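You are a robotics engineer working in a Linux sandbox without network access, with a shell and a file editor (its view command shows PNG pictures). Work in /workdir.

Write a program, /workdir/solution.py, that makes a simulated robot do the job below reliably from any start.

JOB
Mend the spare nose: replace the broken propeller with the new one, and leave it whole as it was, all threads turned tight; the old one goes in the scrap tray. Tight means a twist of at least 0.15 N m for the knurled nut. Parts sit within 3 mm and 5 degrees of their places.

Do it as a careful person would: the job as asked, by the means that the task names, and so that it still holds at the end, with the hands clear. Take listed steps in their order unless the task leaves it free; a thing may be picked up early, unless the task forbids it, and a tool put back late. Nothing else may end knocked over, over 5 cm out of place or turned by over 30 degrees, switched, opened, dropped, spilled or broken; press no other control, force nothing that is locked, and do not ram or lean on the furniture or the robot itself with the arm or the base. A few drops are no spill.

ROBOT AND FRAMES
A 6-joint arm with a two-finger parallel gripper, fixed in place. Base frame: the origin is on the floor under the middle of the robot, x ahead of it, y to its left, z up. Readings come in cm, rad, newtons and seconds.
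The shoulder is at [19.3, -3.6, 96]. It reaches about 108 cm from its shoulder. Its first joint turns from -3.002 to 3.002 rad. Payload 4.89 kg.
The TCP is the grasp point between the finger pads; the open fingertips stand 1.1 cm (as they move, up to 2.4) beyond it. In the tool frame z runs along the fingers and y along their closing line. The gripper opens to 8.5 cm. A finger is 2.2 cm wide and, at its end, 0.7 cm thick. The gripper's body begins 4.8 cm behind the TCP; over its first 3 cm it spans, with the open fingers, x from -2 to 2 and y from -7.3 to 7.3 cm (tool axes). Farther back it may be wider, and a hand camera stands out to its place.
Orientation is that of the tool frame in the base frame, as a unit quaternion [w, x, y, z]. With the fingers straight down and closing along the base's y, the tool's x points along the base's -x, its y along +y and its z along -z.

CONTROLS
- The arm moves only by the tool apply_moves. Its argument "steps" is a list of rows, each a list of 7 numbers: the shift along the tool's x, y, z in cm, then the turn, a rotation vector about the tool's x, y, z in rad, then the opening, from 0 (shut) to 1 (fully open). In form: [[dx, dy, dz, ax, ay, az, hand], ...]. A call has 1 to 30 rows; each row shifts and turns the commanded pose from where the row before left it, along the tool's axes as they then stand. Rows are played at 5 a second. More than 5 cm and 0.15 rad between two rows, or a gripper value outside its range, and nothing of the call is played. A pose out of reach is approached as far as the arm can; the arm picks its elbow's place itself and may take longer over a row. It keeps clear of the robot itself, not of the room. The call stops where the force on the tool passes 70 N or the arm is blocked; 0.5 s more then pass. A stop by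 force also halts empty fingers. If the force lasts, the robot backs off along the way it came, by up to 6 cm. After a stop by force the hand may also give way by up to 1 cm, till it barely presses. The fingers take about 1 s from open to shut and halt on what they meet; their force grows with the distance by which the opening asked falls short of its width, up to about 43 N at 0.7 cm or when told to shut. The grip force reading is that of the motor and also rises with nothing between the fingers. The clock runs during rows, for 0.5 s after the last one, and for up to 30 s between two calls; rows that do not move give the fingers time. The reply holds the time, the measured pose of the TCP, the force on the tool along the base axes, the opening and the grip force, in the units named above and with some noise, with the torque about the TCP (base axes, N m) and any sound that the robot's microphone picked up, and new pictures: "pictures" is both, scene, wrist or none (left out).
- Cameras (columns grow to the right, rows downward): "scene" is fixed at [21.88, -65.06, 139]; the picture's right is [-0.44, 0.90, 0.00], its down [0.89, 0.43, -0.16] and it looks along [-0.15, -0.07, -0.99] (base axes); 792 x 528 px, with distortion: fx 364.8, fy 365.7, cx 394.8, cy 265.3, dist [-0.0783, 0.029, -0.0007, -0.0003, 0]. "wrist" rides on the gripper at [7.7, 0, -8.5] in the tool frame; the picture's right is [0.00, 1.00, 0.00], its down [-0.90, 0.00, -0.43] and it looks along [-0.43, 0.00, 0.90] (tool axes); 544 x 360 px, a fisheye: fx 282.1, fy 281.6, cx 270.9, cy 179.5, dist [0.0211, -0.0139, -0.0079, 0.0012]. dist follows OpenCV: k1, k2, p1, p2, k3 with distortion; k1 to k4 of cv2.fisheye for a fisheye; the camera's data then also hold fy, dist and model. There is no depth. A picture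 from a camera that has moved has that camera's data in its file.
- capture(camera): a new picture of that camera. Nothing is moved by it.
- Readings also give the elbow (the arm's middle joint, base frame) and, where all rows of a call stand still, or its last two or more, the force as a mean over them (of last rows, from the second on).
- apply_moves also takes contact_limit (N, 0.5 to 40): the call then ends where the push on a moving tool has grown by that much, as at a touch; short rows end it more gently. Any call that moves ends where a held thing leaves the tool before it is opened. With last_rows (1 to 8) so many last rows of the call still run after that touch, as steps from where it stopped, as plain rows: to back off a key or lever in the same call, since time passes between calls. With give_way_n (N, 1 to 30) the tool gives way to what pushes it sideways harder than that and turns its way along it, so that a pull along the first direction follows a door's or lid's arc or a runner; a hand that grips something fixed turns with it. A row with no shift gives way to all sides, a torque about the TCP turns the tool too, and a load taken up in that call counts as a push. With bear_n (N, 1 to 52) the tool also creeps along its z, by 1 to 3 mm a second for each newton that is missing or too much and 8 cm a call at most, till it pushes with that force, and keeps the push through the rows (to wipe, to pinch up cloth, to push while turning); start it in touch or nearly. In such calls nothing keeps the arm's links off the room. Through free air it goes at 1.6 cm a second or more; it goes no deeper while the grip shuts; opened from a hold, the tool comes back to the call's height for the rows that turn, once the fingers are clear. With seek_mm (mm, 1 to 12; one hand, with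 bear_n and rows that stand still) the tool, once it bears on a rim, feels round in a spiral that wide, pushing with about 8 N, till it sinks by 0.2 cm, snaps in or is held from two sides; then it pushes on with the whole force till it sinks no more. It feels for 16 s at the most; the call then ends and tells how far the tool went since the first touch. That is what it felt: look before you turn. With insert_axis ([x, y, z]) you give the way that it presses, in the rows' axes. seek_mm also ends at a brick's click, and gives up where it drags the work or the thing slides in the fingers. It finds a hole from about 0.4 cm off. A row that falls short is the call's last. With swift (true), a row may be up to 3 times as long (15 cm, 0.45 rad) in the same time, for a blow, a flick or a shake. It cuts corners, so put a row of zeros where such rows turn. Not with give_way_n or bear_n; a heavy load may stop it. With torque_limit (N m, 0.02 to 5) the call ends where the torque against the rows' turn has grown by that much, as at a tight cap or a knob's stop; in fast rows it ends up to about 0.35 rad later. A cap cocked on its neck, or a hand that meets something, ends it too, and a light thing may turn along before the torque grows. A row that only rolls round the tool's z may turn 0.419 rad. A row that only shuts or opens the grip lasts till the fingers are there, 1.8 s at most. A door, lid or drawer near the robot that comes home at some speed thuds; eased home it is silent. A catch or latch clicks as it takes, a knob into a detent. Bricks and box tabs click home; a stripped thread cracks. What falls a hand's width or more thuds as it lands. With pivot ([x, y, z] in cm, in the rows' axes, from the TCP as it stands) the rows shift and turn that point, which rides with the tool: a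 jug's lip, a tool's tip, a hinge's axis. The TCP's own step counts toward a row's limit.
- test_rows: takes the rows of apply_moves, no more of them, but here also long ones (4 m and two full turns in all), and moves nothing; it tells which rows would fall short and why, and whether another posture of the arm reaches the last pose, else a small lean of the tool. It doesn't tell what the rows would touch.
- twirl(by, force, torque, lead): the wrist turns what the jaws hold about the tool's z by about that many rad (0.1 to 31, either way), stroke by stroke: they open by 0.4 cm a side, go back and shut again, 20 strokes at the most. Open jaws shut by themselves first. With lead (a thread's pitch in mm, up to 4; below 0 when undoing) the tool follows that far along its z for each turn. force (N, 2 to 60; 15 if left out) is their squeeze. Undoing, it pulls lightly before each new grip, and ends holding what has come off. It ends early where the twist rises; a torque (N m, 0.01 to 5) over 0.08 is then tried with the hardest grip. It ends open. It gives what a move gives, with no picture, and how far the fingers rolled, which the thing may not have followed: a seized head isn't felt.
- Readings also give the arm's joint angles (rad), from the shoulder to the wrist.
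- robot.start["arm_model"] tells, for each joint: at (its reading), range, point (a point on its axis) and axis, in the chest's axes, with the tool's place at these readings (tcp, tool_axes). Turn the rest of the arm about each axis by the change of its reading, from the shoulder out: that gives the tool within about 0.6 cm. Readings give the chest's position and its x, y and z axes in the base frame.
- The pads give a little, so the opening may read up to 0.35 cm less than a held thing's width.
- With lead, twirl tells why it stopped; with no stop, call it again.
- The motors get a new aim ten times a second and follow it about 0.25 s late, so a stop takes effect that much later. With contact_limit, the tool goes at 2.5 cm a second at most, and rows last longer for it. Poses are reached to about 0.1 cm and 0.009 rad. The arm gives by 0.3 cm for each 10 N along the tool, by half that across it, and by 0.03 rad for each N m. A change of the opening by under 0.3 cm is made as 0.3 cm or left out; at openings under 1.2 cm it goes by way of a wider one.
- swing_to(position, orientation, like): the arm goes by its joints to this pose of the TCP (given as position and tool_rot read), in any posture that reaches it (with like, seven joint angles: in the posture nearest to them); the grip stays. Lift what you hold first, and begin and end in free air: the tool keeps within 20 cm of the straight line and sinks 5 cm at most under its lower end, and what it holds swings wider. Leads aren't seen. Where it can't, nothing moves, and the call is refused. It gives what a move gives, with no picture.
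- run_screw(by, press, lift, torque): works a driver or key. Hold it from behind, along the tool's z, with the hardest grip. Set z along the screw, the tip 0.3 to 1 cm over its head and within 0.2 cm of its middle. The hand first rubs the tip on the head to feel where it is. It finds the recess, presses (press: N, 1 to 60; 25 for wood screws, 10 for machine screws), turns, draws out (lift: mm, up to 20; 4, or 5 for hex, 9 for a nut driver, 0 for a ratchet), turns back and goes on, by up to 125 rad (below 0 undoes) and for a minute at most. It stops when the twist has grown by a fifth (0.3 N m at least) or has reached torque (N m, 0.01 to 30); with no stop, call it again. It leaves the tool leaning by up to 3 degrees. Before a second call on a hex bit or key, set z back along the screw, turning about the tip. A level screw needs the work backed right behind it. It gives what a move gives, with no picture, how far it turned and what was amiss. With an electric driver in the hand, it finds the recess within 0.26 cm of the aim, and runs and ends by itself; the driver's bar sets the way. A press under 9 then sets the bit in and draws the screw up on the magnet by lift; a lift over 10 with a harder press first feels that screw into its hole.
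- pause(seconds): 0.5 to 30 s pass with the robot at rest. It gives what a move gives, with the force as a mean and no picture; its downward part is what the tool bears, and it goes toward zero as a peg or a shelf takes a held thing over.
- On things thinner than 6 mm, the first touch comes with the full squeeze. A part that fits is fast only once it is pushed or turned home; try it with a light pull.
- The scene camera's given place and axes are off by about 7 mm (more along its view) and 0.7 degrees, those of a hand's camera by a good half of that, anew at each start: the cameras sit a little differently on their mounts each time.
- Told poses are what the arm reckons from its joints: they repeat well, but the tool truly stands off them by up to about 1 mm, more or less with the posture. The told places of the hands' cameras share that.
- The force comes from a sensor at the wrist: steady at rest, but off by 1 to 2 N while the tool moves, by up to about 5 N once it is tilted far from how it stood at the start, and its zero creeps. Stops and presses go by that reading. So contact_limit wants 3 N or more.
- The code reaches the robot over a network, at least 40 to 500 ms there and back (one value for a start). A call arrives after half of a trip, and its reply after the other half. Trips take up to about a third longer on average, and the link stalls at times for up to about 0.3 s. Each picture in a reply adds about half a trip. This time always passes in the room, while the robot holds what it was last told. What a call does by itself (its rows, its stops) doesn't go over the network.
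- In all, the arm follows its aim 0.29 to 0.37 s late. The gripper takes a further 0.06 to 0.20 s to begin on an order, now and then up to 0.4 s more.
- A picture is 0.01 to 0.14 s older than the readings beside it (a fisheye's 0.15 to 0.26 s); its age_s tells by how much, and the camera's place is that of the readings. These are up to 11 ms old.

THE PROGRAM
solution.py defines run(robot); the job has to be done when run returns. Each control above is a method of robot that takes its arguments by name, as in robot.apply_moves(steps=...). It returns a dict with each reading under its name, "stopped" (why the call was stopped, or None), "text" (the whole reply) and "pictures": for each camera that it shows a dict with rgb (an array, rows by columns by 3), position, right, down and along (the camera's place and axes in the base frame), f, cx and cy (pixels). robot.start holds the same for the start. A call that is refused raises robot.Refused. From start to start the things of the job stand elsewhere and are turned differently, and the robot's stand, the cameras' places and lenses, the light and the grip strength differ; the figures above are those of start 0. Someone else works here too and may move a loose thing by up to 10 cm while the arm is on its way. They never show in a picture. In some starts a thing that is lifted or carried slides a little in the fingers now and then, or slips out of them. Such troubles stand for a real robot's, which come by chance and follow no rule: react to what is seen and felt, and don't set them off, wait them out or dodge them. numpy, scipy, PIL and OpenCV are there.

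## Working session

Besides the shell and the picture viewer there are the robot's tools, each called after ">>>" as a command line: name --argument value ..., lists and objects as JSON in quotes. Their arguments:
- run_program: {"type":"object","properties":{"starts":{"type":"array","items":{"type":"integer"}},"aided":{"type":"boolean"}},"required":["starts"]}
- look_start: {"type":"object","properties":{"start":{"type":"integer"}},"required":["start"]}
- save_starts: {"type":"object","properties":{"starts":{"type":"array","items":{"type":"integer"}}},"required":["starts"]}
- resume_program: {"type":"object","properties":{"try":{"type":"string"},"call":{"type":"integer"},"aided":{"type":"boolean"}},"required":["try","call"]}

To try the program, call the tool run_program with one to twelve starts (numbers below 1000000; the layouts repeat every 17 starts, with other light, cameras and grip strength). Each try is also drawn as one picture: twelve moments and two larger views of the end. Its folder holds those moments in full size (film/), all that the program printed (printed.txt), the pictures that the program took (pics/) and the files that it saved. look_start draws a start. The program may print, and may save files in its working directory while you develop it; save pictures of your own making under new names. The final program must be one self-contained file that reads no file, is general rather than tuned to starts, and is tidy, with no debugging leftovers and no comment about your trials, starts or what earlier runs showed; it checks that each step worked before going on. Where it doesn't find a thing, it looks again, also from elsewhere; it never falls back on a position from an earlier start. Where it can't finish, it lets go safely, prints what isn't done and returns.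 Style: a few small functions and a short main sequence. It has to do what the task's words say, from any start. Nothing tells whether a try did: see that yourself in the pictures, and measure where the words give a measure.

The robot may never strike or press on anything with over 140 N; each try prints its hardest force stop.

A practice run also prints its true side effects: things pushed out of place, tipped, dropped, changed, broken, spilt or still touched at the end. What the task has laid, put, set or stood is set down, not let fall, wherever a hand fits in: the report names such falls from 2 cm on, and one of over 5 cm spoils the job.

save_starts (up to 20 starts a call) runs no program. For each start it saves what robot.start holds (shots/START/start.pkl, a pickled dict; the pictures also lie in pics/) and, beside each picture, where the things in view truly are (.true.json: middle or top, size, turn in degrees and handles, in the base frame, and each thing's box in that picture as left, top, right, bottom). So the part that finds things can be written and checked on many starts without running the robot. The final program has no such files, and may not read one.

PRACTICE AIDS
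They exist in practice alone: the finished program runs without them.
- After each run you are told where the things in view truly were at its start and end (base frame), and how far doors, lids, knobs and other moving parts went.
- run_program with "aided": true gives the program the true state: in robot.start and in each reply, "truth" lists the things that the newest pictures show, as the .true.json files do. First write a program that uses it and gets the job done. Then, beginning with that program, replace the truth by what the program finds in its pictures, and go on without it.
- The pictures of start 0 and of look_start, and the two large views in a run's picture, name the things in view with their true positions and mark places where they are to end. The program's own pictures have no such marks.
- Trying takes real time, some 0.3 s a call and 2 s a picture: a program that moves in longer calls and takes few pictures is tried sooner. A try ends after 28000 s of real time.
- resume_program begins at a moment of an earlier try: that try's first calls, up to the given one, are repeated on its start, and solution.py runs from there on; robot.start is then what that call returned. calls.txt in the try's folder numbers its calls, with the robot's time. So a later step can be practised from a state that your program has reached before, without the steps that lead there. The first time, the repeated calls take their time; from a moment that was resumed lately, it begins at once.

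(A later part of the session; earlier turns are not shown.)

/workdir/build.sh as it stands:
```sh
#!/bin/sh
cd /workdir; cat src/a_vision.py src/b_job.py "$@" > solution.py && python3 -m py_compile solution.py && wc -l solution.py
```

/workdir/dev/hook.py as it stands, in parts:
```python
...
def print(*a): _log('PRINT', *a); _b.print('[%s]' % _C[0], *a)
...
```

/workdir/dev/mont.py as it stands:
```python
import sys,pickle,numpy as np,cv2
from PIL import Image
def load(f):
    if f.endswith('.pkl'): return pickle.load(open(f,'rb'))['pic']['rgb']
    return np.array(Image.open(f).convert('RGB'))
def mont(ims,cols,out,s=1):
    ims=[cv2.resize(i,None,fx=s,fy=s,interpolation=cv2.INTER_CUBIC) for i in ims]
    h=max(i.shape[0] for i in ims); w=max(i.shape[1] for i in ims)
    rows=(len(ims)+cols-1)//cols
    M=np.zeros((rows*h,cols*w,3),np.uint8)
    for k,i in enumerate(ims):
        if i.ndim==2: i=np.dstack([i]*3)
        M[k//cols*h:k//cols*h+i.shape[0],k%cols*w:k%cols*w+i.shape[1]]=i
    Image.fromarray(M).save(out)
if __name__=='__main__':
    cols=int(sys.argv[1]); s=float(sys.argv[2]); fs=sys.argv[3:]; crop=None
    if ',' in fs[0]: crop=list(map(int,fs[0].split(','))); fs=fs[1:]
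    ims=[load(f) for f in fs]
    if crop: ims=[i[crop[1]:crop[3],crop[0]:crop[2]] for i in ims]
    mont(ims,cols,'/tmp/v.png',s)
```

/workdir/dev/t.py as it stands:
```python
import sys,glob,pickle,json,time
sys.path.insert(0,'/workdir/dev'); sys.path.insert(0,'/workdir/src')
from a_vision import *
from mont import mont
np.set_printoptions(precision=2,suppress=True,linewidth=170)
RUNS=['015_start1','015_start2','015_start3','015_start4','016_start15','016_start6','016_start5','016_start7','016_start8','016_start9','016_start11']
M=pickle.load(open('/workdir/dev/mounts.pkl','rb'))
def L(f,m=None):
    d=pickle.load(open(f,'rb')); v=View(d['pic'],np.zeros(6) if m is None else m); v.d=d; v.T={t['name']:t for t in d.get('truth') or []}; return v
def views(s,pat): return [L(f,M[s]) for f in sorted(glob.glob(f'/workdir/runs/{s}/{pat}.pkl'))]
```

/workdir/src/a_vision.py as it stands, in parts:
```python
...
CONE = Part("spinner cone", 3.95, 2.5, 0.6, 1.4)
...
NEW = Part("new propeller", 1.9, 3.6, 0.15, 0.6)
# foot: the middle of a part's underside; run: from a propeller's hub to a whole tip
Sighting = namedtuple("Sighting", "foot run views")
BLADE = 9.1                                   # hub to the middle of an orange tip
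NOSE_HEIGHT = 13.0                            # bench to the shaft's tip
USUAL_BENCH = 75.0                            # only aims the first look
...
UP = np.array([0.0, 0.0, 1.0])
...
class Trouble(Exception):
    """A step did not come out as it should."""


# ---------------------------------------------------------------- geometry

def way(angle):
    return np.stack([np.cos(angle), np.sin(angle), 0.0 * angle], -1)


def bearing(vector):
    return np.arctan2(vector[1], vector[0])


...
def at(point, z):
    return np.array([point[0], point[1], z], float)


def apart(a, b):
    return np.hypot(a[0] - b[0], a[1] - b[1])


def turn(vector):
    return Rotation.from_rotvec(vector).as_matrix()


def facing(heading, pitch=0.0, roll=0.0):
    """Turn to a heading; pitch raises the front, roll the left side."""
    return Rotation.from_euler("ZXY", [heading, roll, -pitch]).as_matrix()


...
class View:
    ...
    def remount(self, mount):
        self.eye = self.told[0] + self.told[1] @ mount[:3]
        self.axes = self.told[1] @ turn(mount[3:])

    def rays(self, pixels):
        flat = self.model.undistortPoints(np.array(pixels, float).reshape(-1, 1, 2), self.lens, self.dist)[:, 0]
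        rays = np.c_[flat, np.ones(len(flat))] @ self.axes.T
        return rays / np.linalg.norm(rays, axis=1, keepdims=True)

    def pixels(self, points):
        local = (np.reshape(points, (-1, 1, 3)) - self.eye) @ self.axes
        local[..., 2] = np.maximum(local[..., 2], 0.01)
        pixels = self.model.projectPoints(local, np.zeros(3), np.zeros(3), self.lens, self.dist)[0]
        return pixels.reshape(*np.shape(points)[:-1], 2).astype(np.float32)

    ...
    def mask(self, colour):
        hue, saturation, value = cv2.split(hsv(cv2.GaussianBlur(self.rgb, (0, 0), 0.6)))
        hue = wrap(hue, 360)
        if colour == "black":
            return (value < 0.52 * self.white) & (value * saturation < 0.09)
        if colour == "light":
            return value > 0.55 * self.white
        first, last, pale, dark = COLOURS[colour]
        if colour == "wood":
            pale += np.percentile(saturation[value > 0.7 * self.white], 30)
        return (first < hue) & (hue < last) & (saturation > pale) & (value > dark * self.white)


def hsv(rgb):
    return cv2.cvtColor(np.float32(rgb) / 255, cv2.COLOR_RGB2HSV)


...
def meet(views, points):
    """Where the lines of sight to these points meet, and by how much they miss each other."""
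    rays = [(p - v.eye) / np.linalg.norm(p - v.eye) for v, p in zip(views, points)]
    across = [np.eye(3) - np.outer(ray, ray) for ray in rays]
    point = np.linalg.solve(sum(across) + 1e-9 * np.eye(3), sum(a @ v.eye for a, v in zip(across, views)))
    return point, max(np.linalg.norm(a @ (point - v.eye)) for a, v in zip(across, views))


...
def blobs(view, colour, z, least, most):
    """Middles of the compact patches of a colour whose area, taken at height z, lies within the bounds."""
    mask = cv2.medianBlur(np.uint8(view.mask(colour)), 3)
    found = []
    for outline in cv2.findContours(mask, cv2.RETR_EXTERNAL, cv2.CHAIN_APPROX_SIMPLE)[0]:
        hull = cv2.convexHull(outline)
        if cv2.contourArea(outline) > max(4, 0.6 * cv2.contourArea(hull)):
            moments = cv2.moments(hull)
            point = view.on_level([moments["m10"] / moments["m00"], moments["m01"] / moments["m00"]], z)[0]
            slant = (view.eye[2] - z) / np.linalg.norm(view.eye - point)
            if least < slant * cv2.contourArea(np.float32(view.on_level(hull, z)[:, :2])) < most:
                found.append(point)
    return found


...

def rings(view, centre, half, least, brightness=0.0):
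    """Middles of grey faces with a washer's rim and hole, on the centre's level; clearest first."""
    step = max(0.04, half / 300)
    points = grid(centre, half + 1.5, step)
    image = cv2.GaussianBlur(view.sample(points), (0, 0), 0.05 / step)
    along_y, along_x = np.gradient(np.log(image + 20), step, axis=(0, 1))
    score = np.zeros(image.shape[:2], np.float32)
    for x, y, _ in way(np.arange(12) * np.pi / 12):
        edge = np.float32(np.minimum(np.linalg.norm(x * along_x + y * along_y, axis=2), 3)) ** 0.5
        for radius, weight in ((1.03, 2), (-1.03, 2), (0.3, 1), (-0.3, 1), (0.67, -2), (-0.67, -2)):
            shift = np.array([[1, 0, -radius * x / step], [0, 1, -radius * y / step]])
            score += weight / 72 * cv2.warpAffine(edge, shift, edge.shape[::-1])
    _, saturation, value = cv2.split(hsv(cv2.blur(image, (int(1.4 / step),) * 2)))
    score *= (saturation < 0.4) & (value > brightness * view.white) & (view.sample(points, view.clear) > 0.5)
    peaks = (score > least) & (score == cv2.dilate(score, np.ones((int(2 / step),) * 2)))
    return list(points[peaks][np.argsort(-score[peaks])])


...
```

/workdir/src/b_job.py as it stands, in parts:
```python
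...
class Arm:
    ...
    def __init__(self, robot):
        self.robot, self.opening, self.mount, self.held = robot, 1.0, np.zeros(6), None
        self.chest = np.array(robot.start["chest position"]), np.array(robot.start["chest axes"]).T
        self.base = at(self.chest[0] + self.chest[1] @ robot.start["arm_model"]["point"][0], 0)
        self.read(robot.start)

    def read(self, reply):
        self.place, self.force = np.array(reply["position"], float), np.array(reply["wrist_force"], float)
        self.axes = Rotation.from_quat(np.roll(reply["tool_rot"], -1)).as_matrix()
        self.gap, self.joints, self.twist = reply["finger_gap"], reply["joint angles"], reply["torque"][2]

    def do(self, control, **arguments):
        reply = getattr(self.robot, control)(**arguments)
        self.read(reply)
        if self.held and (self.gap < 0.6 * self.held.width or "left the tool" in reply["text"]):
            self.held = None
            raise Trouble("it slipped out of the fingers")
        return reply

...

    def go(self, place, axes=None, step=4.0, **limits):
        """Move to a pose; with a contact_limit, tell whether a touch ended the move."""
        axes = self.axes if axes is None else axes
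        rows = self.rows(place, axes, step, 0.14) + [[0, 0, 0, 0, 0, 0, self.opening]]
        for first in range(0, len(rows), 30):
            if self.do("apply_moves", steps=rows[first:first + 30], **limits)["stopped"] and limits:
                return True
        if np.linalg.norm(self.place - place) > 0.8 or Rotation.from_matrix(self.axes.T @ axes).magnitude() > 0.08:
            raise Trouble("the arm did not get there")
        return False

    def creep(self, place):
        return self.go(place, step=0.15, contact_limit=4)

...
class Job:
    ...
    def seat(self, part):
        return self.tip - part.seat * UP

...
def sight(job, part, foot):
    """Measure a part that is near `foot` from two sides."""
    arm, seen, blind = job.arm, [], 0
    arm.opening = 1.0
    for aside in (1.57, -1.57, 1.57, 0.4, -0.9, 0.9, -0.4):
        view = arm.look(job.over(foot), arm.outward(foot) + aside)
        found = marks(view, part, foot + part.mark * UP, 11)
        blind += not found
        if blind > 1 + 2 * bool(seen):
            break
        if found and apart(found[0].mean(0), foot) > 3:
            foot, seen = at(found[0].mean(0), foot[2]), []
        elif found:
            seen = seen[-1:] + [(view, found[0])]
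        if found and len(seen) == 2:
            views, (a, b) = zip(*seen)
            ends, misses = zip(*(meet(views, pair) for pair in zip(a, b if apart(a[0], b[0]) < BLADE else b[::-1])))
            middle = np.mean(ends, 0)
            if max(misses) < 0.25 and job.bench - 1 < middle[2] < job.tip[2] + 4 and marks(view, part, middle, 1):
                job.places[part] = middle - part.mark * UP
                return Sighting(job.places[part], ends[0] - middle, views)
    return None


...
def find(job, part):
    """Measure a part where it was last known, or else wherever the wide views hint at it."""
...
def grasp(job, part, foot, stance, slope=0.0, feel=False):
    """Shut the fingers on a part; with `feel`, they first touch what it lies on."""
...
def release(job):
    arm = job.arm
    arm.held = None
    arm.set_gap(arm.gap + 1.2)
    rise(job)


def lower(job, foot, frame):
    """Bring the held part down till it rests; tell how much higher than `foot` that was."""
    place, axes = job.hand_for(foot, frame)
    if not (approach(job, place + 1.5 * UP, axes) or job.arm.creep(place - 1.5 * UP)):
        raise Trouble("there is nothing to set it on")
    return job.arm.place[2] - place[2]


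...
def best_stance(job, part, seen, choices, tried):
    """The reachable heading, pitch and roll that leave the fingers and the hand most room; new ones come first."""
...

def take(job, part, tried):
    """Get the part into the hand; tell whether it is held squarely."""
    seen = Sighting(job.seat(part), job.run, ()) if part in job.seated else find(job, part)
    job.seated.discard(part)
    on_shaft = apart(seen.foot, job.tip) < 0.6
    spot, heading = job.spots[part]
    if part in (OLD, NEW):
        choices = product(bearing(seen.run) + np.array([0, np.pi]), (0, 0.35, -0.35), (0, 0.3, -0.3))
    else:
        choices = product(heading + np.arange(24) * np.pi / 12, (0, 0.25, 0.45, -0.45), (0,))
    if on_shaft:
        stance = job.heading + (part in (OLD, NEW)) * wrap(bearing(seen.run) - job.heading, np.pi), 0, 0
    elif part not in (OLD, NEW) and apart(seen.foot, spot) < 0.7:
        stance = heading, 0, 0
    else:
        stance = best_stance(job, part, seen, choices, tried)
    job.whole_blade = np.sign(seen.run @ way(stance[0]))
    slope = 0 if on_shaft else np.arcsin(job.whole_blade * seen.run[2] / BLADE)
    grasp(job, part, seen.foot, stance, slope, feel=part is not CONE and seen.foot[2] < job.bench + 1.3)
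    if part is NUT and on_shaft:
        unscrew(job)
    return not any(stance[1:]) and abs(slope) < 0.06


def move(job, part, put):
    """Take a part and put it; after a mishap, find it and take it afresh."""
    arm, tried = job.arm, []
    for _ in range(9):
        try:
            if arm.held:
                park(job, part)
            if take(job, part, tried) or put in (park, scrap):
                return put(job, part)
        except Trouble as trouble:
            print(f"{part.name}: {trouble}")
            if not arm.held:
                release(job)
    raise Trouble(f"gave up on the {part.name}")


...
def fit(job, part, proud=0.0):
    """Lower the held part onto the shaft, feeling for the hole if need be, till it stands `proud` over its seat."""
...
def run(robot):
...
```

>>> run_program --starts '[102,103,104,105,106,107,108,109,110,111,112,113]' --aided true

```text
start 102: the program ran to its end; ended at 947 s after 272 calls; force stops 0; side effects: none; picture: runs/020_start102/film.png
truly, at the start (base frame, cm): new propeller middle [27.5, -64.3, 76.5], turned -45.0 degrees; spinner cone middle [20.4, -78.4, 86.8], turned -135.0 degrees; broken propeller middle [19.5, -79.4, 83.9], turned -135.0 degrees; scrap tray top [0.9, -84.6, 74.4], turned -109.0 degrees; scrap tray middle [0.9, -84.6, 75.3], turned -109.0 degrees
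truly, at the end (base frame, cm): new propeller middle [20.4, -78.5, 83.9], turned -136.0 degrees; spinner cone middle [20.4, -78.4, 86.8], turned -135.0 degrees; broken propeller middle [0.0, -84.6, 74.9], turned -18.0 degrees; scrap tray top [0.9, -84.6, 74.4], turned -109.0 degrees; red tape gun middle [37.2, -55.1, 76.9], turned -43.0 degrees; scrap tray middle [0.9, -84.6, 75.3], turned -109.0 degrees
truly, parts that move: brown carton right wall turns from 90 (shut) to 0 (open) degrees: 2 at the start, 2 to 2 on the way, 2 at the end; brown carton right top flap turns from 90 (shut) to 0 (open) degrees: -0 at the start, -0 to -0 on the way, -0 at the end; brown carton right bottom flap turns from 90 (shut) to 0 (open) degrees: -0 at the start, -0 to -0 on the way, -0 at the end; brown carton back wall turns from 90 (shut) to 0 (open) degrees: 178 at the start, 178 to 178 on the way, 178 at the end; brown carton back top flap turns from 90 (shut) to 0 (open) degrees: 0 at the start, 0 to 0 on the way, 0 at the end; brown carton back bottom flap turns from 90 (shut) to 0 (open) degrees: 0 at the start, 0 to 0 on the way, 0 at the end
[269] The nose is mended.

start 103: the program ran to its end; ended at 814 s after 262 calls; force stops 0; side effects: none; picture: runs/020_start103/film.png
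truly, at the start (base frame, cm): new propeller middle [31.0, -53.7, 76.5], turned -45.0 degrees; spinner cone middle [24.0, -67.8, 86.8], turned -135.0 degrees; broken propeller middle [23.0, -68.8, 83.9], turned -135.0 degrees; scrap tray top [9.8, -77.5, 74.4], turned -114.0 degrees; red tape gun middle [40.8, -44.4, 76.9], turned -43.0 degrees; propeller leaflet middle [43.2, -85.9, 87.3], turned -136.0 degrees
truly, at the end (base frame, cm): new propeller middle [24.0, -67.8, 83.9], turned -136.0 degrees; spinner cone middle [24.0, -67.8, 86.8], turned -135.0 degrees; broken propeller middle [9.1, -77.6, 74.9], turned -22.0 degrees; scrap tray top [9.8, -77.5, 74.4], turned -114.0 degrees; red tape gun middle [40.8, -44.4, 76.9], turned -43.0 degrees; scrap tray middle [9.8, -77.5, 75.3], turned -114.0 degrees; propeller leaflet middle [43.2, -85.9, 87.3], turned -136.0 degrees
truly, parts that move: brown carton right wall turns from 90 (shut) to 0 (open) degrees: 2 at the start, 2 to 2 on the way, 2 at the end; brown carton right top flap turns from 90 (shut) to 0 (open) degrees: -0 at the start, -0 to -0 on the way, -0 at the end; brown carton right bottom flap turns from 90 (shut) to 0 (open) degrees: -0 at the start, -0 to -0 on the way, -0 at the end; brown carton back wall turns from 90 (shut) to 0 (open) degrees: 178 at the start, 178 to 178 on the way, 178 at the end; brown carton back top flap turns from 90 (shut) to 0 (open) degrees: 0 at the start, 0 to 0 on the way, 0 at the end; brown carton back bottom flap turns from 90 (shut) to 0 (open) degrees: 0 at the start, 0 to 0 on the way, 0 at the end
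[259] The nose is mended.

start 104: the program ran to its end; ended at 908 s after 267 calls; force stops 0; side effects: none; picture: runs/020_start104/film.png
truly, at the start (base frame, cm): new propeller middle [59.9, -31.0, 76.5], turned 0.0 degrees; spinner cone middle [64.9, -46.0, 86.8], turned -90.0 degrees; broken propeller middle [64.9, -47.3, 83.9], turned -90.0 degrees; scrap tray top [62.9, -69.5, 74.4], turned -90.0 degrees; red tape gun middle [60.3, -17.6, 76.9], turned 2.0 degrees
truly, at the end (base frame, cm): new propeller middle [65.0, -46.0, 83.9], turned -90.0 degrees; spinner cone middle [64.9, -46.0, 86.8], turned -91.0 degrees; broken propeller middle [62.3, -70.0, 74.9], turned 2.0 degrees; scrap tray top [62.9, -69.5, 74.4], turned -90.0 degrees; red tape gun middle [60.3, -17.6, 76.9], turned 2.0 degrees; propeller leaflet middle [89.2, -51.0, 87.3], turned -95.0 degrees
truly, parts that move: brown carton right wall turns from 90 (shut) to 0 (open) degrees: 2 at the start, 2 to 2 on the way, 2 at the end; brown carton right top flap turns from 90 (shut) to 0 (open) degrees: -0 at the start, -0 to -0 on the way, -0 at the end; brown carton right bottom flap turns from 90 (shut) to 0 (open) degrees: -0 at the start, -0 to -0 on the way, -0 at the end; brown carton back wall turns from 90 (shut) to 0 (open) degrees: 178 at the start, 178 to 178 on the way, 178 at the end; brown carton back top flap turns from 90 (shut) to 0 (open) degrees: 0 at the start, 0 to 0 on the way, 0 at the end; brown carton back bottom flap turns from 90 (shut) to 0 (open) degrees: 0 at the start, 0 to 0 on the way, 0 at the end
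[264] The nose is mended.

start 105: the program ran to its end; ended at 957 s after 375 calls; force stops 0; side effects: none; picture: runs/020_start105/film.png
truly, at the start (base frame, cm): new propeller middle [27.5, -71.3, 76.5], turned -45.0 degrees; spinner cone middle [20.4, -85.5, 86.8], turned -135.0 degrees; broken propeller middle [19.5, -86.4, 83.9], turned -135.0 degrees; scrap tray top [-1.1, -94.4, 74.4], turned -124.0 degrees
truly, at the end (base frame, cm): new propeller middle [20.4, -85.5, 83.9], turned -135.0 degrees; spinner cone middle [20.4, -85.5, 86.8], turned -135.0 degrees; broken propeller middle [-2.0, -94.0, 74.9], turned -33.0 degrees; scrap tray top [-1.1, -94.4, 74.4], turned -124.0 degrees; red tape gun middle [37.2, -62.1, 76.9], turned -43.0 degrees; propeller leaflet middle [36.0, -103.8, 87.3], turned -133.0 degrees
truly, parts that move: brown carton right wall turns from 90 (shut) to 0 (open) degrees: 2 at the start, 2 to 2 on the way, 2 at the end; brown carton right top flap turns from 90 (shut) to 0 (open) degrees: -0 at the start, -0 to -0 on the way, -0 at the end; brown carton right bottom flap turns from 90 (shut) to 0 (open) degrees: -0 at the start, -0 to -0 on the way, -0 at the end; brown carton back wall turns from 90 (shut) to 0 (open) degrees: 178 at the start, 178 to 178 on the way, 178 at the end; brown carton back top flap turns from 90 (shut) to 0 (open) degrees: 0 at the start, 0 to 0 on the way, 0 at the end; brown carton back bottom flap turns from 90 (shut) to 0 (open) degrees: 0 at the start, 0 to 0 on the way, 0 at the end
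[301] spinner cone: the arm did not get there
[332] spinner cone: the arm did not get there
[371] The nose is mended.

start 106: the program ran to its end; ended at 978 s after 292 calls; force stops 0; side effects: none; picture: runs/020_start106/film.png
truly, at the start (base frame, cm): new propeller middle [59.9, -31.0, 76.5], turned 0.0 degrees; spinner cone middle [64.9, -46.0, 86.8], turned -90.0 degrees; broken propeller middle [64.9, -47.3, 83.9], turned -90.0 degrees; scrap tray top [62.8, -68.8, 74.4], turned -97.0 degrees; brown carton back wall middle [57.4, 4.3, 75.0], turned to 178.0 degrees (shut 90.0, open 0.0); brown carton back bottom flap middle [49.5, 4.3, 75.0], turned to 0.0 degrees (shut 90.0, open 0.0); brown carton right wall middle [57.4, 1.5, 74.4], turned to 2.0 degrees (shut 90.0, open 0.0); brown carton back top flap middle [65.3, 4.3, 75.0], turned to 0.0 degrees (shut 90.0, open 0.0); brown carton right bottom flap middle [49.9, 1.5, 74.4], turned to -0.0 degrees (shut 90.0, open 0.0); brown carton left wall middle [57.4, 20.5, 74.8], turned to 2.0 degrees (shut 90.0, open 0.0); brown carton front bottom flap middle [49.5, 17.8, 74.2], turned to 0.0 degrees (shut 90.0, open 0.0); brown carton left bottom flap middle [49.9, 20.5, 74.8], turned to 0.0 degrees (shut 90.0, open 0.0); brown carton front top flap middle [65.3, 17.8, 74.2], turned to 0.0 degrees (shut 90.0, open 0.0); brown carton left top flap middle [64.9, 20.5, 74.8], turned to 0.0 degrees (shut 90.0, open 0.0); red tape gun middle [60.3, -17.6, 76.9], turned 2.0 degrees; motor box middle [48.4, 34.5, 75.8], turned -6.0 degrees
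truly, at the end (base frame, cm): new propeller middle [64.9, -46.0, 83.9], turned -90.0 degrees; spinner cone middle [64.9, -46.0, 86.8], turned -134.0 degrees; broken propeller middle [61.8, -68.9, 74.9], turned -6.0 degrees; scrap tray top [62.8, -68.8, 74.4], turned -97.0 degrees; red tape gun middle [60.3, -17.6, 76.9], turned 2.0 degrees; propeller leaflet middle [89.2, -39.0, 87.3], turned -96.0 degrees
truly, parts that move: brown carton back wall turns from 90 (shut) to 0 (open) degrees: 178 at the start, 178 to 178 on the way, 178 at the end; brown carton back bottom flap turns from 90 (shut) to 0 (open) degrees: 0 at the start, 0 to 0 on the way, 0 at the end; brown carton right wall turns from 90 (shut) to 0 (open) degrees: 2 at the start, 2 to 2 on the way, 2 at the end; brown carton back top flap turns from 90 (shut) to 0 (open) degrees: 0 at the start, 0 to 0 on the way, 0 at the end; brown carton right bottom flap turns from 90 (shut) to 0 (open) degrees: -0 at the start, -0 to -0 on the way, -0 at the end; brown carton left wall turns from 90 (shut) to 0 (open) degrees: 2 at the start, 2 to 2 on the way, 2 at the end; brown carton front bottom flap turns from 90 (shut) to 0 (open) degrees: 0 at the start, 0 to 0 on the way, 0 at the end; brown carton left bottom flap turns from 90 (shut) to 0 (open) degrees: 0 at the start, 0 to 0 on the way, 0 at the end
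[42] spinner cone: it slipped out of the fingers
[289] The nose is mended.

start 107: the program ran to its end; ended at 894 s after 258 calls; force stops 0; side effects: none; picture: runs/020_start107/film.png
truly, at the start (base frame, cm): new propeller middle [31.0, -53.7, 76.5], turned -45.0 degrees; spinner cone middle [24.0, -67.8, 86.8], turned -135.0 degrees; broken propeller middle [23.0, -68.8, 83.9], turned -135.0 degrees; scrap tray top [6.9, -82.3, 74.4], turned -107.0 degrees
truly, at the end (base frame, cm): new propeller middle [23.9, -67.9, 83.9], turned -134.0 degrees; spinner cone middle [24.0, -67.8, 86.8], turned -135.0 degrees; broken propeller middle [6.1, -82.4, 74.9], turned -16.0 degrees; scrap tray top [6.9, -82.3, 74.4], turned -107.0 degrees; red tape gun middle [40.8, -44.4, 76.9], turned -43.0 degrees; propeller leaflet middle [39.7, -86.8, 87.3], turned -138.0 degrees
truly, parts that move: brown carton back wall turns from 90 (shut) to 0 (open) degrees: 178 at the start, 178 to 178 on the way, 178 at the end; brown carton back bottom flap turns from 90 (shut) to 0 (open) degrees: 0 at the start, 0 to 0 on the way, 0 at the end; brown carton back top flap turns from 90 (shut) to 0 (open) degrees: 0 at the start, 0 to 0 on the way, 0 at the end; brown carton left wall turns from 90 (shut) to 0 (open) degrees: 2 at the start, 2 to 2 on the way, 2 at the end; brown carton front bottom flap turns from 90 (shut) to 0 (open) degrees: 0 at the start, 0 to 0 on the way, 0 at the end; brown carton left bottom flap turns from 90 (shut) to 0 (open) degrees: 0 at the start, 0 to 0 on the way, 0 at the end; brown carton right wall turns from 90 (shut) to 0 (open) degrees: 2 at the start, 2 to 2 on the way, 2 at the end; brown carton right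 top flap turns from 90 (shut) to 0 (open) degrees: -0 at the start, -0 to -0 on the way, -0 at the end
[255] The nose is mended.

start 108: the program ran to its end; ended at 998 s after 410 calls; force stops 0; side effects: none; picture: runs/020_start108/film.png
truly, at the start (base frame, cm): new propeller middle [27.5, -71.4, 76.5], turned -45.0 degrees; spinner cone middle [20.4, -85.5, 86.8], turned -135.0 degrees; broken propeller middle [19.5, -86.4, 83.9], turned -135.0 degrees; scrap tray top [12.5, -96.4, 74.4], turned -127.0 degrees; red tape gun middle [37.2, -62.1, 76.9], turned -43.0 degrees; brown carton back bottom flap middle [45.1, -39.1, 75.0], turned to 0.0 degrees (shut 90.0, open 0.0); brown carton back wall middle [50.7, -44.7, 75.0], turned to 178.0 degrees (shut 90.0, open 0.0); brown carton back top flap middle [56.3, -50.3, 75.0], turned to 0.0 degrees (shut 90.0, open 0.0)
truly, at the end (base frame, cm): new propeller middle [20.4, -85.4, 83.9], turned -135.0 degrees; spinner cone middle [20.4, -85.5, 86.8], turned -135.0 degrees; broken propeller middle [11.8, -96.1, 74.9], turned -36.0 degrees; scrap tray top [12.5, -96.4, 74.4], turned -127.0 degrees; red tape gun middle [37.2, -62.1, 76.9], turned -43.0 degrees; scrap tray middle [12.5, -96.4, 75.3], turned -127.0 degrees
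truly, parts that move: brown carton back bottom flap turns from 90 (shut) to 0 (open) degrees: 0 at the start, 0 to 0 on the way, 0 at the end; brown carton back wall turns from 90 (shut) to 0 (open) degrees: 178 at the start, 178 to 178 on the way, 178 at the end; brown carton back top flap turns from 90 (shut) to 0 (open) degrees: 0 at the start, 0 to 0 on the way, 0 at the end; brown carton right wall turns from 90 (shut) to 0 (open) degrees: 2 at the start, 2 to 2 on the way, 2 at the end; brown carton right top flap turns from 90 (shut) to 0 (open) degrees: -0 at the start, -0 to -0 on the way, -0 at the end; brown carton right bottom flap turns from 90 (shut) to 0 (open) degrees: -0 at the start, -0 to -0 on the way, -0 at the end
[305] spinner cone: the arm did not get there
[336] spinner cone: the arm did not get there
[367] spinner cone: the arm did not get there
[406] The nose is mended.

start 109: the program ran to its end; ended at 893 s after 224 calls; force stops 0; side effects: none; picture: runs/020_start109/film.png
truly, at the start (base frame, cm): new propeller middle [54.9, -26.0, 76.5], turned 0.0 degrees; spinner cone middle [59.9, -41.0, 86.8], turned -90.0 degrees; broken propeller middle [59.9, -42.3, 83.9], turned -90.0 degrees; scrap tray top [49.5, -59.1, 74.4], turned -87.0 degrees
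truly, at the end (base frame, cm): new propeller middle [59.9, -40.9, 83.9], turned -90.0 degrees; spinner cone middle [59.9, -41.0, 86.8], turned -90.0 degrees; broken propeller middle [48.8, -59.4, 74.9], turned 6.0 degrees; scrap tray top [49.5, -59.1, 74.4], turned -87.0 degrees; red tape gun middle [55.3, -12.6, 76.9], turned 2.0 degrees; scrap tray middle [49.5, -59.1, 75.3], turned -87.0 degrees
truly, parts that move: brown carton right wall turns from 90 (shut) to 0 (open) degrees: 2 at the start, 2 to 2 on the way, 2 at the end; brown carton right top flap turns from 90 (shut) to 0 (open) degrees: -0 at the start, -0 to -0 on the way, -0 at the end; brown carton right bottom flap turns from 90 (shut) to 0 (open) degrees: -0 at the start, -0 to -0 on the way, -0 at the end; brown carton back wall turns from 90 (shut) to 0 (open) degrees: 178 at the start, 178 to 178 on the way, 178 at the end; brown carton back top flap turns from 90 (shut) to 0 (open) degrees: 0 at the start, 0 to 0 on the way, 0 at the end; brown carton back bottom flap turns from 90 (shut) to 0 (open) degrees: 0 at the start, 0 to 0 on the way, 0 at the end
[221] The nose is mended.

start 110: the program ran to its end; ended at 894 s after 266 calls; force stops 0; side effects: none; picture: runs/020_start110/film.png
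truly, at the start (base frame, cm): new propeller middle [59.9, -31.0, 76.5], turned 0.0 degrees; spinner cone middle [64.9, -46.0, 86.8], turned -90.0 degrees; broken propeller middle [64.9, -47.4, 83.9], turned -90.0 degrees; scrap tray top [63.7, -67.8, 74.4], turned -89.0 degrees
truly, at the end (base frame, cm): new propeller middle [64.9, -46.0, 83.9], turned -90.0 degrees; spinner cone middle [64.9, -46.0, 86.8], turned -80.0 degrees; broken propeller middle [63.2, -68.3, 74.9], turned 2.0 degrees; scrap tray top [63.7, -67.8, 74.4], turned -89.0 degrees; red tape gun middle [60.3, -17.6, 76.9], turned 2.0 degrees
truly, parts that move: brown carton right wall turns from 90 (shut) to 0 (open) degrees: 2 at the start, 2 to 2 on the way, 2 at the end; brown carton right top flap turns from 90 (shut) to 0 (open) degrees: -0 at the start, -0 to -0 on the way, -0 at the end; brown carton right bottom flap turns from 90 (shut) to 0 (open) degrees: -0 at the start, -0 to -0 on the way, -0 at the end; brown carton back wall turns from 90 (shut) to 0 (open) degrees: 178 at the start, 178 to 178 on the way, 178 at the end; brown carton back top flap turns from 90 (shut) to 0 (open) degrees: 0 at the start, 0 to 0 on the way, 0 at the end; brown carton back bottom flap turns from 90 (shut) to 0 (open) degrees: 0 at the start, 0 to 0 on the way, 0 at the end
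[263] The nose is mended.

start 111: the program ran to its end; ended at 861 s after 311 calls; force stops 0; side effects: none; picture: runs/020_start111/film.png
truly, at the start (base frame, cm): new propeller middle [27.5, -71.3, 76.5], turned -45.0 degrees; spinner cone middle [20.4, -85.5, 86.8], turned -135.0 degrees; broken propeller middle [19.5, -86.4, 83.9], turned -135.0 degrees; scrap tray top [1.2, -92.2, 74.4], turned -120.0 degrees; brown carton right bottom flap middle [43.4, -41.3, 74.4], turned to -0.0 degrees (shut 90.0, open 0.0); brown carton back bottom flap middle [45.1, -39.1, 75.0], turned to 0.0 degrees (shut 90.0, open 0.0)
truly, at the end (base frame, cm): new propeller middle [20.4, -85.5, 83.9], turned -135.0 degrees; spinner cone middle [20.4, -85.5, 86.8], turned -135.0 degrees; broken propeller middle [0.2, -91.8, 74.9], turned -30.0 degrees; red tape gun middle [37.2, -62.1, 76.9], turned -43.0 degrees; scrap tray middle [1.2, -92.2, 75.3], turned -120.0 degrees
truly, parts that move: brown carton right bottom flap turns from 90 (shut) to 0 (open) degrees: -0 at the start, -0 to -0 on the way, -0 at the end; brown carton back bottom flap turns from 90 (shut) to 0 (open) degrees: 0 at the start, 0 to 0 on the way, 0 at the end; brown carton right wall turns from 90 (shut) to 0 (open) degrees: 2 at the start, 2 to 2 on the way, 2 at the end; brown carton right top flap turns from 90 (shut) to 0 (open) degrees: -0 at the start, -0 to -0 on the way, -0 at the end; brown carton back wall turns from 90 (shut) to 0 (open) degrees: 178 at the start, 178 to 178 on the way, 178 at the end; brown carton back top flap turns from 90 (shut) to 0 (open) degrees: 0 at the start, 0 to 0 on the way, 0 at the end
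[307] The nose is mended.

start 112: the program ran to its end; ended at 880 s after 261 calls; force stops 0; side effects: none; picture: runs/020_start112/film.png
truly, at the start (base frame, cm): new propeller middle [34.6, -57.2, 76.5], turned -45.0 degrees; spinner cone middle [27.5, -71.3, 86.8], turned -135.0 degrees; broken propeller middle [26.6, -72.3, 83.9], turned -135.0 degrees; scrap tray top [9.9, -75.3, 74.4], turned -144.0 degrees; red tape gun middle [44.3, -48.0, 76.9], turned -43.0 degrees; scrap tray middle [9.9, -75.3, 75.3], turned -144.0 degrees; propeller leaflet middle [49.0, -85.8, 87.3], turned -139.0 degrees
truly, at the end (base frame, cm): new propeller middle [27.5, -71.4, 83.9], turned -135.0 degrees; spinner cone middle [27.5, -71.3, 86.8], turned -135.0 degrees; broken propeller middle [8.8, -74.8, 74.9], turned -54.0 degrees; scrap tray top [9.9, -75.3, 74.4], turned -144.0 degrees; red tape gun middle [44.3, -48.0, 76.9], turned -43.0 degrees; scrap tray middle [9.9, -75.3, 75.3], turned -144.0 degrees; propeller leaflet middle [49.0, -85.8, 87.3], turned -139.0 degrees
truly, parts that move: brown carton right wall turns from 90 (shut) to 0 (open) degrees: 2 at the start, 2 to 2 on the way, 2 at the end; brown carton right top flap turns from 90 (shut) to 0 (open) degrees: -0 at the start, -0 to -0 on the way, -0 at the end; brown carton right bottom flap turns from 90 (shut) to 0 (open) degrees: -0 at the start, -0 to -0 on the way, -0 at the end; brown carton back wall turns from 90 (shut) to 0 (open) degrees: 178 at the start, 178 to 178 on the way, 178 at the end; brown carton back top flap turns from 90 (shut) to 0 (open) degrees: 0 at the start, 0 to 0 on the way, 0 at the end; brown carton back bottom flap turns from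 90 (shut) to 0 (open) degrees: 0 at the start, 0 to 0 on the way, 0 at the end
[258] The nose is mended.

start 113: the program ran to its end; ended at 838 s after 303 calls; force stops 0; side effects: none; picture: runs/020_start113/film.png
truly, at the start (base frame, cm): new propeller middle [31.0, -67.8, 76.5], turned -45.0 degrees; spinner cone middle [24.0, -82.0, 86.8], turned -135.0 degrees; broken propeller middle [23.0, -82.9, 83.9], turned -135.0 degrees; scrap tray top [4.9, -90.6, 74.4], turned -124.0 degrees; brown carton back bottom flap middle [48.6, -35.5, 75.0], turned to 0.0 degrees (shut 90.0, open 0.0)
truly, at the end (base frame, cm): new propeller middle [24.0, -81.9, 83.9], turned -135.0 degrees; spinner cone middle [24.0, -82.0, 86.8], turned -135.0 degrees; broken propeller middle [4.1, -90.1, 74.9], turned -33.0 degrees; scrap tray top [4.9, -90.6, 74.4], turned -124.0 degrees; red tape gun middle [40.8, -58.6, 76.9], turned -43.0 degrees; scrap tray middle [4.9, -90.6, 75.3], turned -124.0 degrees
truly, parts that move: brown carton back bottom flap turns from 90 (shut) to 0 (open) degrees: 0 at the start, 0 to 0 on the way, 0 at the end; brown carton right wall turns from 90 (shut) to 0 (open) degrees: 2 at the start, 2 to 2 on the way, 2 at the end; brown carton right top flap turns from 90 (shut) to 0 (open) degrees: -0 at the start, -0 to -0 on the way, -0 at the end; brown carton right bottom flap turns from 90 (shut) to 0 (open) degrees: -0 at the start, -0 to -0 on the way, -0 at the end; brown carton back wall turns from 90 (shut) to 0 (open) degrees: 178 at the start, 178 to 178 on the way, 178 at the end; brown carton back top flap turns from 90 (shut) to 0 (open) degrees: 0 at the start, 0 to 0 on the way, 0 at the end
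[299] The nose is mended.
```

```bash
cd /workdir && grep -n -B16 -A3 "PRINT spinner" runs/020_start105/log.txt | head -24 | cut -c1-250; echo; grep -n -B6 -A32 "PRINT spinner" runs/020_start106/log.txt | cut -c1-200; grep -c seek_mm runs/020*/log.txt
```

```text
269-  #283 apply 802.1 [5.65, -79.53, 93.04] [-0.2, 0.2, -0.3] -0.01 5.44 q7 0.6 
270-  #285 apply 806.4 [5.59, -79.42, 85.01] [-0.1, -0.5, -0.1] -0.03 5.44 q7 0.6 {'contact_limit': 5}
271-  #286 apply 809.8 [5.57, -79.4, 79.14] [0.0, 0.0, 0.0] -0.03 5.44 q7 0.6 {'contact_limit': 5}
272-  #287 apply 813.0 [5.57, -79.39, 77.61] [-0.3, 0.0, -0.2] -0.02 5.44 q7 0.6 {'contact_limit': 4}
273-  #288 apply 814.9 [5.57, -79.39, 77.63] [-0.1, -0.1, 0.1] -0.02 4.0 q7 0.6 
274-FIT spinner cone {'proud': 0.15}
275-  #289 apply 818.1 [5.58, -79.38, 81.5] [0.1, -0.1, -1.0] -0.04 4.0 q7 0.6 
276-  #291 apply 819.8 [5.6, -79.31, 93.08] [0.0, -0.3, -1.3] -0.04 4.0 q7 0.6 
277-  #293 apply 821.9 [20.3, -85.46, 93.0] [-0.3, -0.2, -0.4] -0.04 4.0 q7 0.8 
278-  #295 apply 823.2 [20.23, -85.54, 92.98] [-0.3, 0.1, -0.8] -0.05 4.0 q7 0.8 {'contact_limit': 5}
279-  #296 apply 825.2 [20.35, -85.5, 90.84] [0.0, -0.1, -0.3] -0.03 4.0 q7 0.8 {'contact_limit': 5}
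280-  #297 apply 830.8 [20.34, -85.48, 87.52] [0.1, 0.1, 0.8] -0.02 4.0 q7 0.8 {'contact_limit': 4}
281-  #298 apply 833.2 [20.33, -85.48, 87.37] [0.0, 5.6, 27.3] -0.03 4.0 q7 0.8 {'bear_n': 27} heard: snap
282-  #299 apply 834.4 [20.33, -85.48, 87.37] [0.1, -0.5, 13.5] -0.02 4.0 q7 0.8 
283-  #300 apply 836.6 [20.33, -85.47, 87.38] [0.5, 0.1, 0.1] -0.02 5.15 q7 0.8 
284-  #301 apply 838.1 [20.37, -85.38, 90.58] [0.1, 0.2, -0.8] -0.04 5.15 q7 0.8 
285:PRINT spinner cone: the arm did not get there
286-  #302 apply 839.9 [20.37, -85.38, 90.57] [0.2, 0.2, -0.7] -0.04 6.37 q7 0.8 
287-  #303 apply 841.3 [20.37, -85.4, 94.59] [0.1, 0.3, -0.9] -0.03 6.37 q7 0.8 
288-  #305 apply 842.7 [20.37, -85.41, 93.01] [0.3, -0.1, 0.2] -0.02 6.37 q7 0.8 
--
298-  #314 apply 857.6 [20.29, -85.37, 92.96] [0.1, -0.1, -0.6] -0.02 5.44 q7 0.8 
299-  #316 apply 858.9 [20.26, -85.48, 93.09] [0.1, 0.1, -0.6] -0.03 5.44 q7 0.8 {'contact_limit': 5}
300-  #317 apply 861.7 [20.32, -85.37, 88.52] [0.1, -0.3, 0.1] -0.04 5.44 q7 0.8 {'contact_limit': 5}

45-PARK spinner cone 
46-LOWER [ 50.52 -51.98  74.66] 
47-  #38 apply 78.5 [65.05, -45.74, 91.16] [0.5, 0.0, -0.8] 0.01 4.0 q7 0.7  heard: pop
48-  #40 apply 80.2 [65.06, -45.7, 92.84] [0.1, -0.2, -1.1] -0.01 4.0 q7 0.7 
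49-  #41 apply 82.5 [50.5, -51.91, 92.8] [0.7, -0.4, -0.4] 0.0 4.0 q7 0.5 
50-  #42 apply 84.3 [50.54, -51.99, 90.26] [-0.1, -0.1, 0.2] 0.02 1.57 q7 0.5 {'contact_limit': 5} heard: thud stopped in row 6: the held thing left the tool; the commanded pose is now the measured on
51:PRINT spinner cone: it slipped out of the fingers
52-  #43 apply 86.5 [50.54, -51.99, 90.22] [-0.1, -0.2, -0.3] 0.02 2.82 q7 0.5 
53-  #44 apply 88.1 [50.53, -51.95, 94.28] [0.3, 0.1, -0.4] 0.01 2.82 q7 0.5 
54-  #45 apply 89.5 [50.54, -52.01, 92.85] [0.8, -0.1, 0.4] 0.01 2.82 q7 0.5 
55-SIGHT spinner cone [ 65.02 -45.78  84.36] 
56-  #47 apply 94.5 [65.04, -45.71, 92.78] [-0.2, -0.7, -0.2] 0.0 8.51 q7 -1.6 
57-  pic 14
58-  #50 apply 101.1 [65.05, -45.72, 92.88] [0.2, 0.2, -0.2] 0.01 8.51 q7 1.6 
59-  pic 15
60-    truth [50.5, -52.2, 77.1] [74.8, 79.3] -133.0 0
61-  #52 apply 105.8 [56.84, -37.02, 105.82] [0.4, 0.8, -0.7] 0.0 8.51 q7 -0.4 
62-  pic 16
63-SIGHT spinner cone [ 50.6  -52.07  74.56] 
64-  #54 apply 108.9 [50.6, -52.06, 92.79] [0.6, 0.3, -0.4] 0.01 8.51 q7 -1.6 
65-  pic 17
66-  #56 apply 115.2 [50.63, -52.04, 92.83] [0.6, 0.1, 0.7] 0.01 8.51 q7 1.5 
67-  pic 18
68- -> sight [ 50.57 -52.06  74.81] [0. 0. 0.]
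69-    truth [50.5, -52.2, 77.1] [74.8, 79.3] -133.0 0
70-GRASP spinner cone [ 50.57 -52.06  74.81] [-1.57  0.    0.  ] 0.0 {'feel': False}
71-  #58 apply 118.0 [50.63, -52.04, 92.83] [0.7, -0.1, 0.5] 0.01 5.44 q7 1.5 
72-  #59 apply 120.8 [50.59, -52.05, 92.95] [0.4, 0.3, 0.2] 0.0 5.44 q7 0.5 
73-  #60 apply 125.2 [50.57, -52.07, 85.06] [0.3, 0.3, 0.2] 0.02 5.44 q7 0.5 {'contact_limit': 5}
74-  #61 apply 128.8 [50.56, -52.07, 79.22] [0.4, -0.1, 0.5] 0.01 5.44 q7 0.5 {'contact_limit': 5}
75-  #62 apply 132.2 [50.57, -52.07, 77.64] [-0.1, 0.0, -0.2] 0.01 5.44 q7 0.5 {'contact_limit': 4}
76-  #63 apply 134.4 [50.57, -52.07, 77.64] [-0.1, 0.1, 0.2] 0.01 3.87 q7 0.5 
77-PARK spinner cone 
78-LOWER [ 50.52 -51.98  74.66] 
79-  #64 apply 137.9 [50.56, -52.05, 81.57] [0.1, 0.0, -1.0] 0.0 3.87 q7 0.5 
80-  #65 apply 139.7 [50.57, -52.06, 92.88] [1.2, -0.3, -1.1] 0.0 3.87 q7 0.5 
81-  #66 apply 141.1 [50.52, -52.07, 92.77] [0.6, 0.0, -0.8] 0.01 3.87 q7 0.5 
82-  #67 apply 145.5 [50.53, -51.87, 84.96] [-0.4, -0.7, 0.1] 0.01 3.87 q7 0.5 {'contact_limit': 5}
83-  #68 apply 149.2 [50.5, -51.99, 79.01] [0.5, 0.3, -0.2] 0.03 3.87 q7 0.5 {'contact_limit': 5}
runs/020_start102/log.txt:1
runs/020_start103/log.txt:2
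runs/020_start104/log.txt:3
runs/020_start105/log.txt:0
runs/020_start106/log.txt:2
runs/020_start107/log.txt:1
runs/020_start108/log.txt:1
runs/020_start109/log.txt:2
runs/020_start110/log.txt:2
runs/020_start111/log.txt:2
runs/020_start112/log.txt:2
runs/020_start113/log.txt:2
```

```bash
cd /workdir && python3 - <<'EOF'
import pickle
s=pickle.load(open('shots/0/start.pkl','rb')); print(s['arm_model']['range'])
a=open('src/a_vision.py').read(); b=open('src/b_job.py').read()
def rep(s,old,new):
    assert s.count(old)==1,(s.count(old),old); return s.replace(old,new)
a=rep(a,'''    """A step did not come out as it should."""
''','''    """A step did not come out as it should."""


class Slipped(Trouble):
    """The held part has left the fingers."""
''')
a=rep(a,'''def turn(vector):''','''def unit(vectors):
    return vectors / np.linalg.norm(vectors, axis=-1, keepdims=True)


def turn(vector):''')
a=rep(a,'''        rays = np.c_[flat, np.ones(len(flat))] @ self.axes.T
        return rays / np.linalg.norm(rays, axis=1, keepdims=True)
''','''        return unit(np.c_[flat, np.ones(len(flat))] @ self.axes.T)
''')
a=rep(a,"    rays = [(p - v.eye) / np.linalg.norm(p - v.eye) for v, p in zip(views, points)]","    rays = [unit(p - v.eye) for v, p in zip(views, points)]")
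a=rep(a,'''        return (first < hue) & (hue < last) & (saturation > pale) & (value > dark * self.white)
''','''        return (first < hue) & (hue < last) & (saturation > pale) & (value > dark * self.white)

    def outlines(self, colour):
        mask = cv2.medianBlur(np.uint8(self.mask(colour)), 3)
        return cv2.findContours(mask, cv2.RETR_EXTERNAL, cv2.CHAIN_APPROX_SIMPLE)[0]
''')
a=rep(a,'''    mask = cv2.medianBlur(np.uint8(view.mask(colour)), 3)
    found = []
    for outline in cv2.findContours(mask, cv2.RETR_EXTERNAL, cv2.CHAIN_APPROX_SIMPLE)[0]:
''','''    found = []
    for outline in view.outlines(colour):
''')
a=rep(a,'''def rings(''','''def cone_pose(views, middle):
    """Middle of the base, and axis, of the cone that best fits the red outlines round `middle` in these views."""
    normals, offsets = [], []
    for view in views:
        pixel, ahead = view.pixels(middle).tolist(), unit(middle - view.eye)
        rays = view.rays(max(view.outlines("red"), key=lambda outline: cv2.pointPolygonTest(outline, pixel, True)))
        for side in unit(np.cross(way(np.arange(24) * np.pi / 12), ahead)):
            normals.append(unit(side - ahead * max(rays @ side / (rays @ ahead))))
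            offsets.append(normals[-1] @ view.eye)
    heights = np.linspace(0, CONE_HEIGHT, 20)
    radii = CONE_RADIUS * (1 - (heights / CONE_HEIGHT) ** 3) ** 0.5

    def errors(pose):
        along = (normals @ unit(pose[3:]))[:, None]
        return normals @ pose[:3] + (along * heights + np.sqrt(1.0001 - along ** 2) * radii).max(1) - offsets

    fits = [least_squares(errors, np.r_[middle - CONE.mark * axis, axis], loss="cauchy", f_scale=0.1)
            for axis in (UP, *way(np.arange(6) * np.pi / 3))]
    pose = min(fits, key=lambda fit: fit.cost).x
    return pose[:3], unit(pose[3:])


def rings(''')
a=rep(a,"NOSE_HEIGHT = 13.0 ","CONE_RADIUS, CONE_HEIGHT = 1.9, 4.3\nNOSE_HEIGHT = 13.0 ")
a=rep(a,"# foot: the middle of a part's underside; run: from a propeller's hub to a whole tip","# foot: the middle of a part's underside; run: from a propeller's hub to a whole tip, or the cone's axis")

b=rep(b,'raise Trouble("it slipped out of the fingers")','raise Slipped("it slipped out of the fingers")')
i=b.index("    def go(self"); j=b.index("    def creep(")
b=b[:i]+'''    def go(self, place, axes=None, step=None, **limits):
        """Move to a pose; with a contact_limit, tell whether a touch ended the move."""
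        axes = self.axes if axes is None else axes
        for tolerance in (0.4, 0.8):
            rows = self.rows(place, axes, step or (2 if self.held else 4), 0.14) + [[0] * 6 + [self.opening]]
            for first in range(0, len(rows), 30):
                if self.do("apply_moves", steps=rows[first:first + 30], **limits)["stopped"] and limits:
                    return True
            askew = Rotation.from_matrix(self.axes.T @ axes).magnitude()
            if max(np.linalg.norm(self.place - place), 10 * askew) < tolerance:
                return False
        raise Trouble("the arm did not get there")

'''+b[j:]
b=rep(b,'''                job.places[part] = middle - part.mark * UP
                return Sighting(job.places[part], ends[0] - middle, views)
''','''                foot, run = cone_pose(views, middle) if part is CONE else (middle - part.mark * UP, ends[0] - middle)
                job.places[part] = middle - part.mark * UP
                return Sighting(foot, run, views)
''')
b=rep(b,'''def take(job, part, tried):''','''def stand_up(job, seen, tried):
    """Take the fallen cone by its belly, its tip toward the camera, and tip it toward its base on the rack."""
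    seen = seen._replace(foot=seen.foot + 1.2 * seen.run - CONE_RADIUS * UP)
    choices = product([bearing(-seen.run)], (0, 0.3, -0.4, -0.8), (0, 0.35, -0.35))
    stance = best_stance(job, CONE, seen, choices, tried)
    grasp(job, CONE, seen.foot, stance)
    spot, heading = job.spots[CONE]
    frame = facing(heading, -min(np.arccos(seen.run[2]) - 0.2, 1.2 + stance[1]))
    lower(job, spot + CONE_RADIUS * (UP - frame[:, 2]), frame)
    job.places[CONE] = spot
    release(job)


def take(job, part, tried):''')
b=rep(b,'''    """Get the part into the hand; tell whether it is held squarely."""
    seen = Sighting(job.seat(part), job.run, ()) if part in job.seated else find(job, part)
    job.seated.discard(part)
''','''    """Get the part into the hand; tell whether it is held squarely."""
    seen = Sighting(job.seat(part), job.run, ()) if part in job.seated else find(job, part)
    if part is CONE and seen.views and seen.run[2] < 0.93:
        stand_up(job, seen, tried)
        raise Trouble("it had fallen over")
    job.seated.discard(part)
''')
b=rep(b,"    slope = 0 if on_shaft else np.arcsin(job.whole_blade * seen.run[2] / BLADE)","    slope = 0 if on_shaft or part is CONE else np.arcsin(job.whole_blade * seen.run[2] / BLADE)")
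b=rep(b,'''            print(f"{part.name}: {trouble}")
''','''            print(f"{part.name}: {trouble}")
            if isinstance(trouble, Slipped):
                job.places[part] = job.seat(part) if apart(arm.place, job.tip) < 1 else at(arm.place, job.bench)
''')
open('src/a_vision.py','w').write(a); open('src/b_job.py','w').write(b)
EOF
cat > /tmp/t2.py <<'EOF'
exec(open('/workdir/dev/t.py').read())
import re
for d in sorted(glob.glob('/workdir/runs/020_*')):
    L_=open(d+'/log.txt').read().split('\n'); out=[]
    for i,l in enumerate(L_):
        if l.startswith('SIGHT spinner'):
            pics=[];j=i+1
            while 'truth' not in L_[j]:
                if 'pic' in L_[j]: pics.append(int(L_[j].split()[1]))
                j+=1
            if '->' not in L_[j-1]: continue
            foot=np.array(re.findall(r'\[(.*?)\]',L_[j-1])[0].split(),float)
            vs=[L(f'{d}/{k:03d}.pkl') for k in pics[-2:]]
            for v in vs: v.remount(v.d['mount'])
            t=vs[-1].T['spinner cone']; T=np.r_[t['centre'][:2],t['foot_top_z'][0]]
            t0=time.time(); f,ax=cone_pose(vs,foot+1.4*UP)
            out.append('%s %s %.0f'%(foot-T,f-T,np.degrees(np.arccos(ax[2]))))
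    print(d[-3:],' | '.join(out[:3]))
print(time.time()-t0)
EOF
python3 /tmp/t2.py
```

```text
[[-2.96706, 2.96706], [-1.65806, 1.95477], [0.0, 0.0], [0.03491, 2.86234], [-1.15192, 4.76475], [-2.96706, 2.96706], [-3.05433, 3.05433]]
102 [ 0.02  0.07 -0.08] [ 0.05  0.03 -0.1 ] 2 | [-0.08  0.12  0.08] [-0.49  0.13 -0.29] 10 | [ 0.04  0.06 -0.05] [ 0.07  0.01 -0.08] 3
103 [ 0.1  -0.1  -0.08] [ 0.03 -0.11 -0.12] 2 | [ 0.07 -0.06 -0.06] [ 0.48 -0.13 -0.43] 10 | [ 0.07 -0.09 -0.1 ] [ 0.07 -0.12 -0.13] 2
104 [ 0.18 -0.05 -0.14] [ 0.24 -0.05 -0.17] 3 | [ 0.13 -0.17 -0.14] [-0.11 -0.39 -0.45] 8 | [ 0.2  -0.06 -0.11] [ 0.24 -0.07 -0.13] 2
105 [-0.12  0.11 -0.18] [-0.13  0.08 -0.15] 1 | [-0.2   0.08 -0.06] [-0.59  0.06 -0.41] 10 | [-0.1   0.08 -0.19] [-0.07  0.03 -0.18] 3
106 [ 0.12  0.22 -0.14] [ 0.18  0.21 -0.18] 3 | [0.07 0.14 0.01] [-0.26 -0.07 -0.37] 10 | [ 0.03  0.1  -0.01] [-0.3  -0.11 -0.4 ] 10
107 [ 0.03 -0.12 -0.12] [-0.   -0.12 -0.17] 1 | [ 0.03 -0.2  -0.09] [-0.38 -0.15 -0.51] 10 | [ 0.05 -0.13 -0.1 ] [ 0.02 -0.17 -0.16] 2
108 [ 0.05 -0.12 -0.08] [-0.02 -0.1  -0.19] 0 | [-0.03 -0.17  0.07] [-0.5  -0.1  -0.44] 13 | [ 0.06 -0.13 -0.12] [ 0.03 -0.14 -0.21] 1
109 [ 0.13  0.24 -0.19] [ 0.15  0.2  -0.16] 2 | [ 0.19  0.19 -0.16] [-0.11 -0.05 -0.44] 10 | [ 0.15  0.23 -0.15] [ 0.22  0.21 -0.13] 3
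110 [ 0.05  0.   -0.14] [ 0.08 -0.03 -0.16] 1 | [0.02 0.   0.03] [-0.32 -0.22 -0.38] 11 | [ 0.06  0.   -0.16] [ 0.08 -0.03 -0.2 ] 1
111 [-0.01 -0.01  0.03] [ 0.01 -0.05  0.03] 2 | [-0.11 -0.02  0.22] [ 0.25 -0.06 -0.14] 9 | [-0.01 -0.03  0.06] [-0.01 -0.05  0.  ] 2
112 [-0.03  0.   -0.05] [-0.06  0.   -0.07] 1 | [-0.09 -0.02  0.3 ] [-0.56  0.01 -0.24] 11 | [-0.01  0.   -0.03] [-0.01  0.02 -0.04] 0
113 [ 0.02  0.13 -0.2 ] [ 0.01  0.13 -0.24] 1 | [ 0.02  0.06 -0.05] [ 0.43 -0.04 -0.49] 11 | [ 0.06  0.13 -0.23] [ 0.01  0.14 -0.28] 1
0.11114788055419922
```

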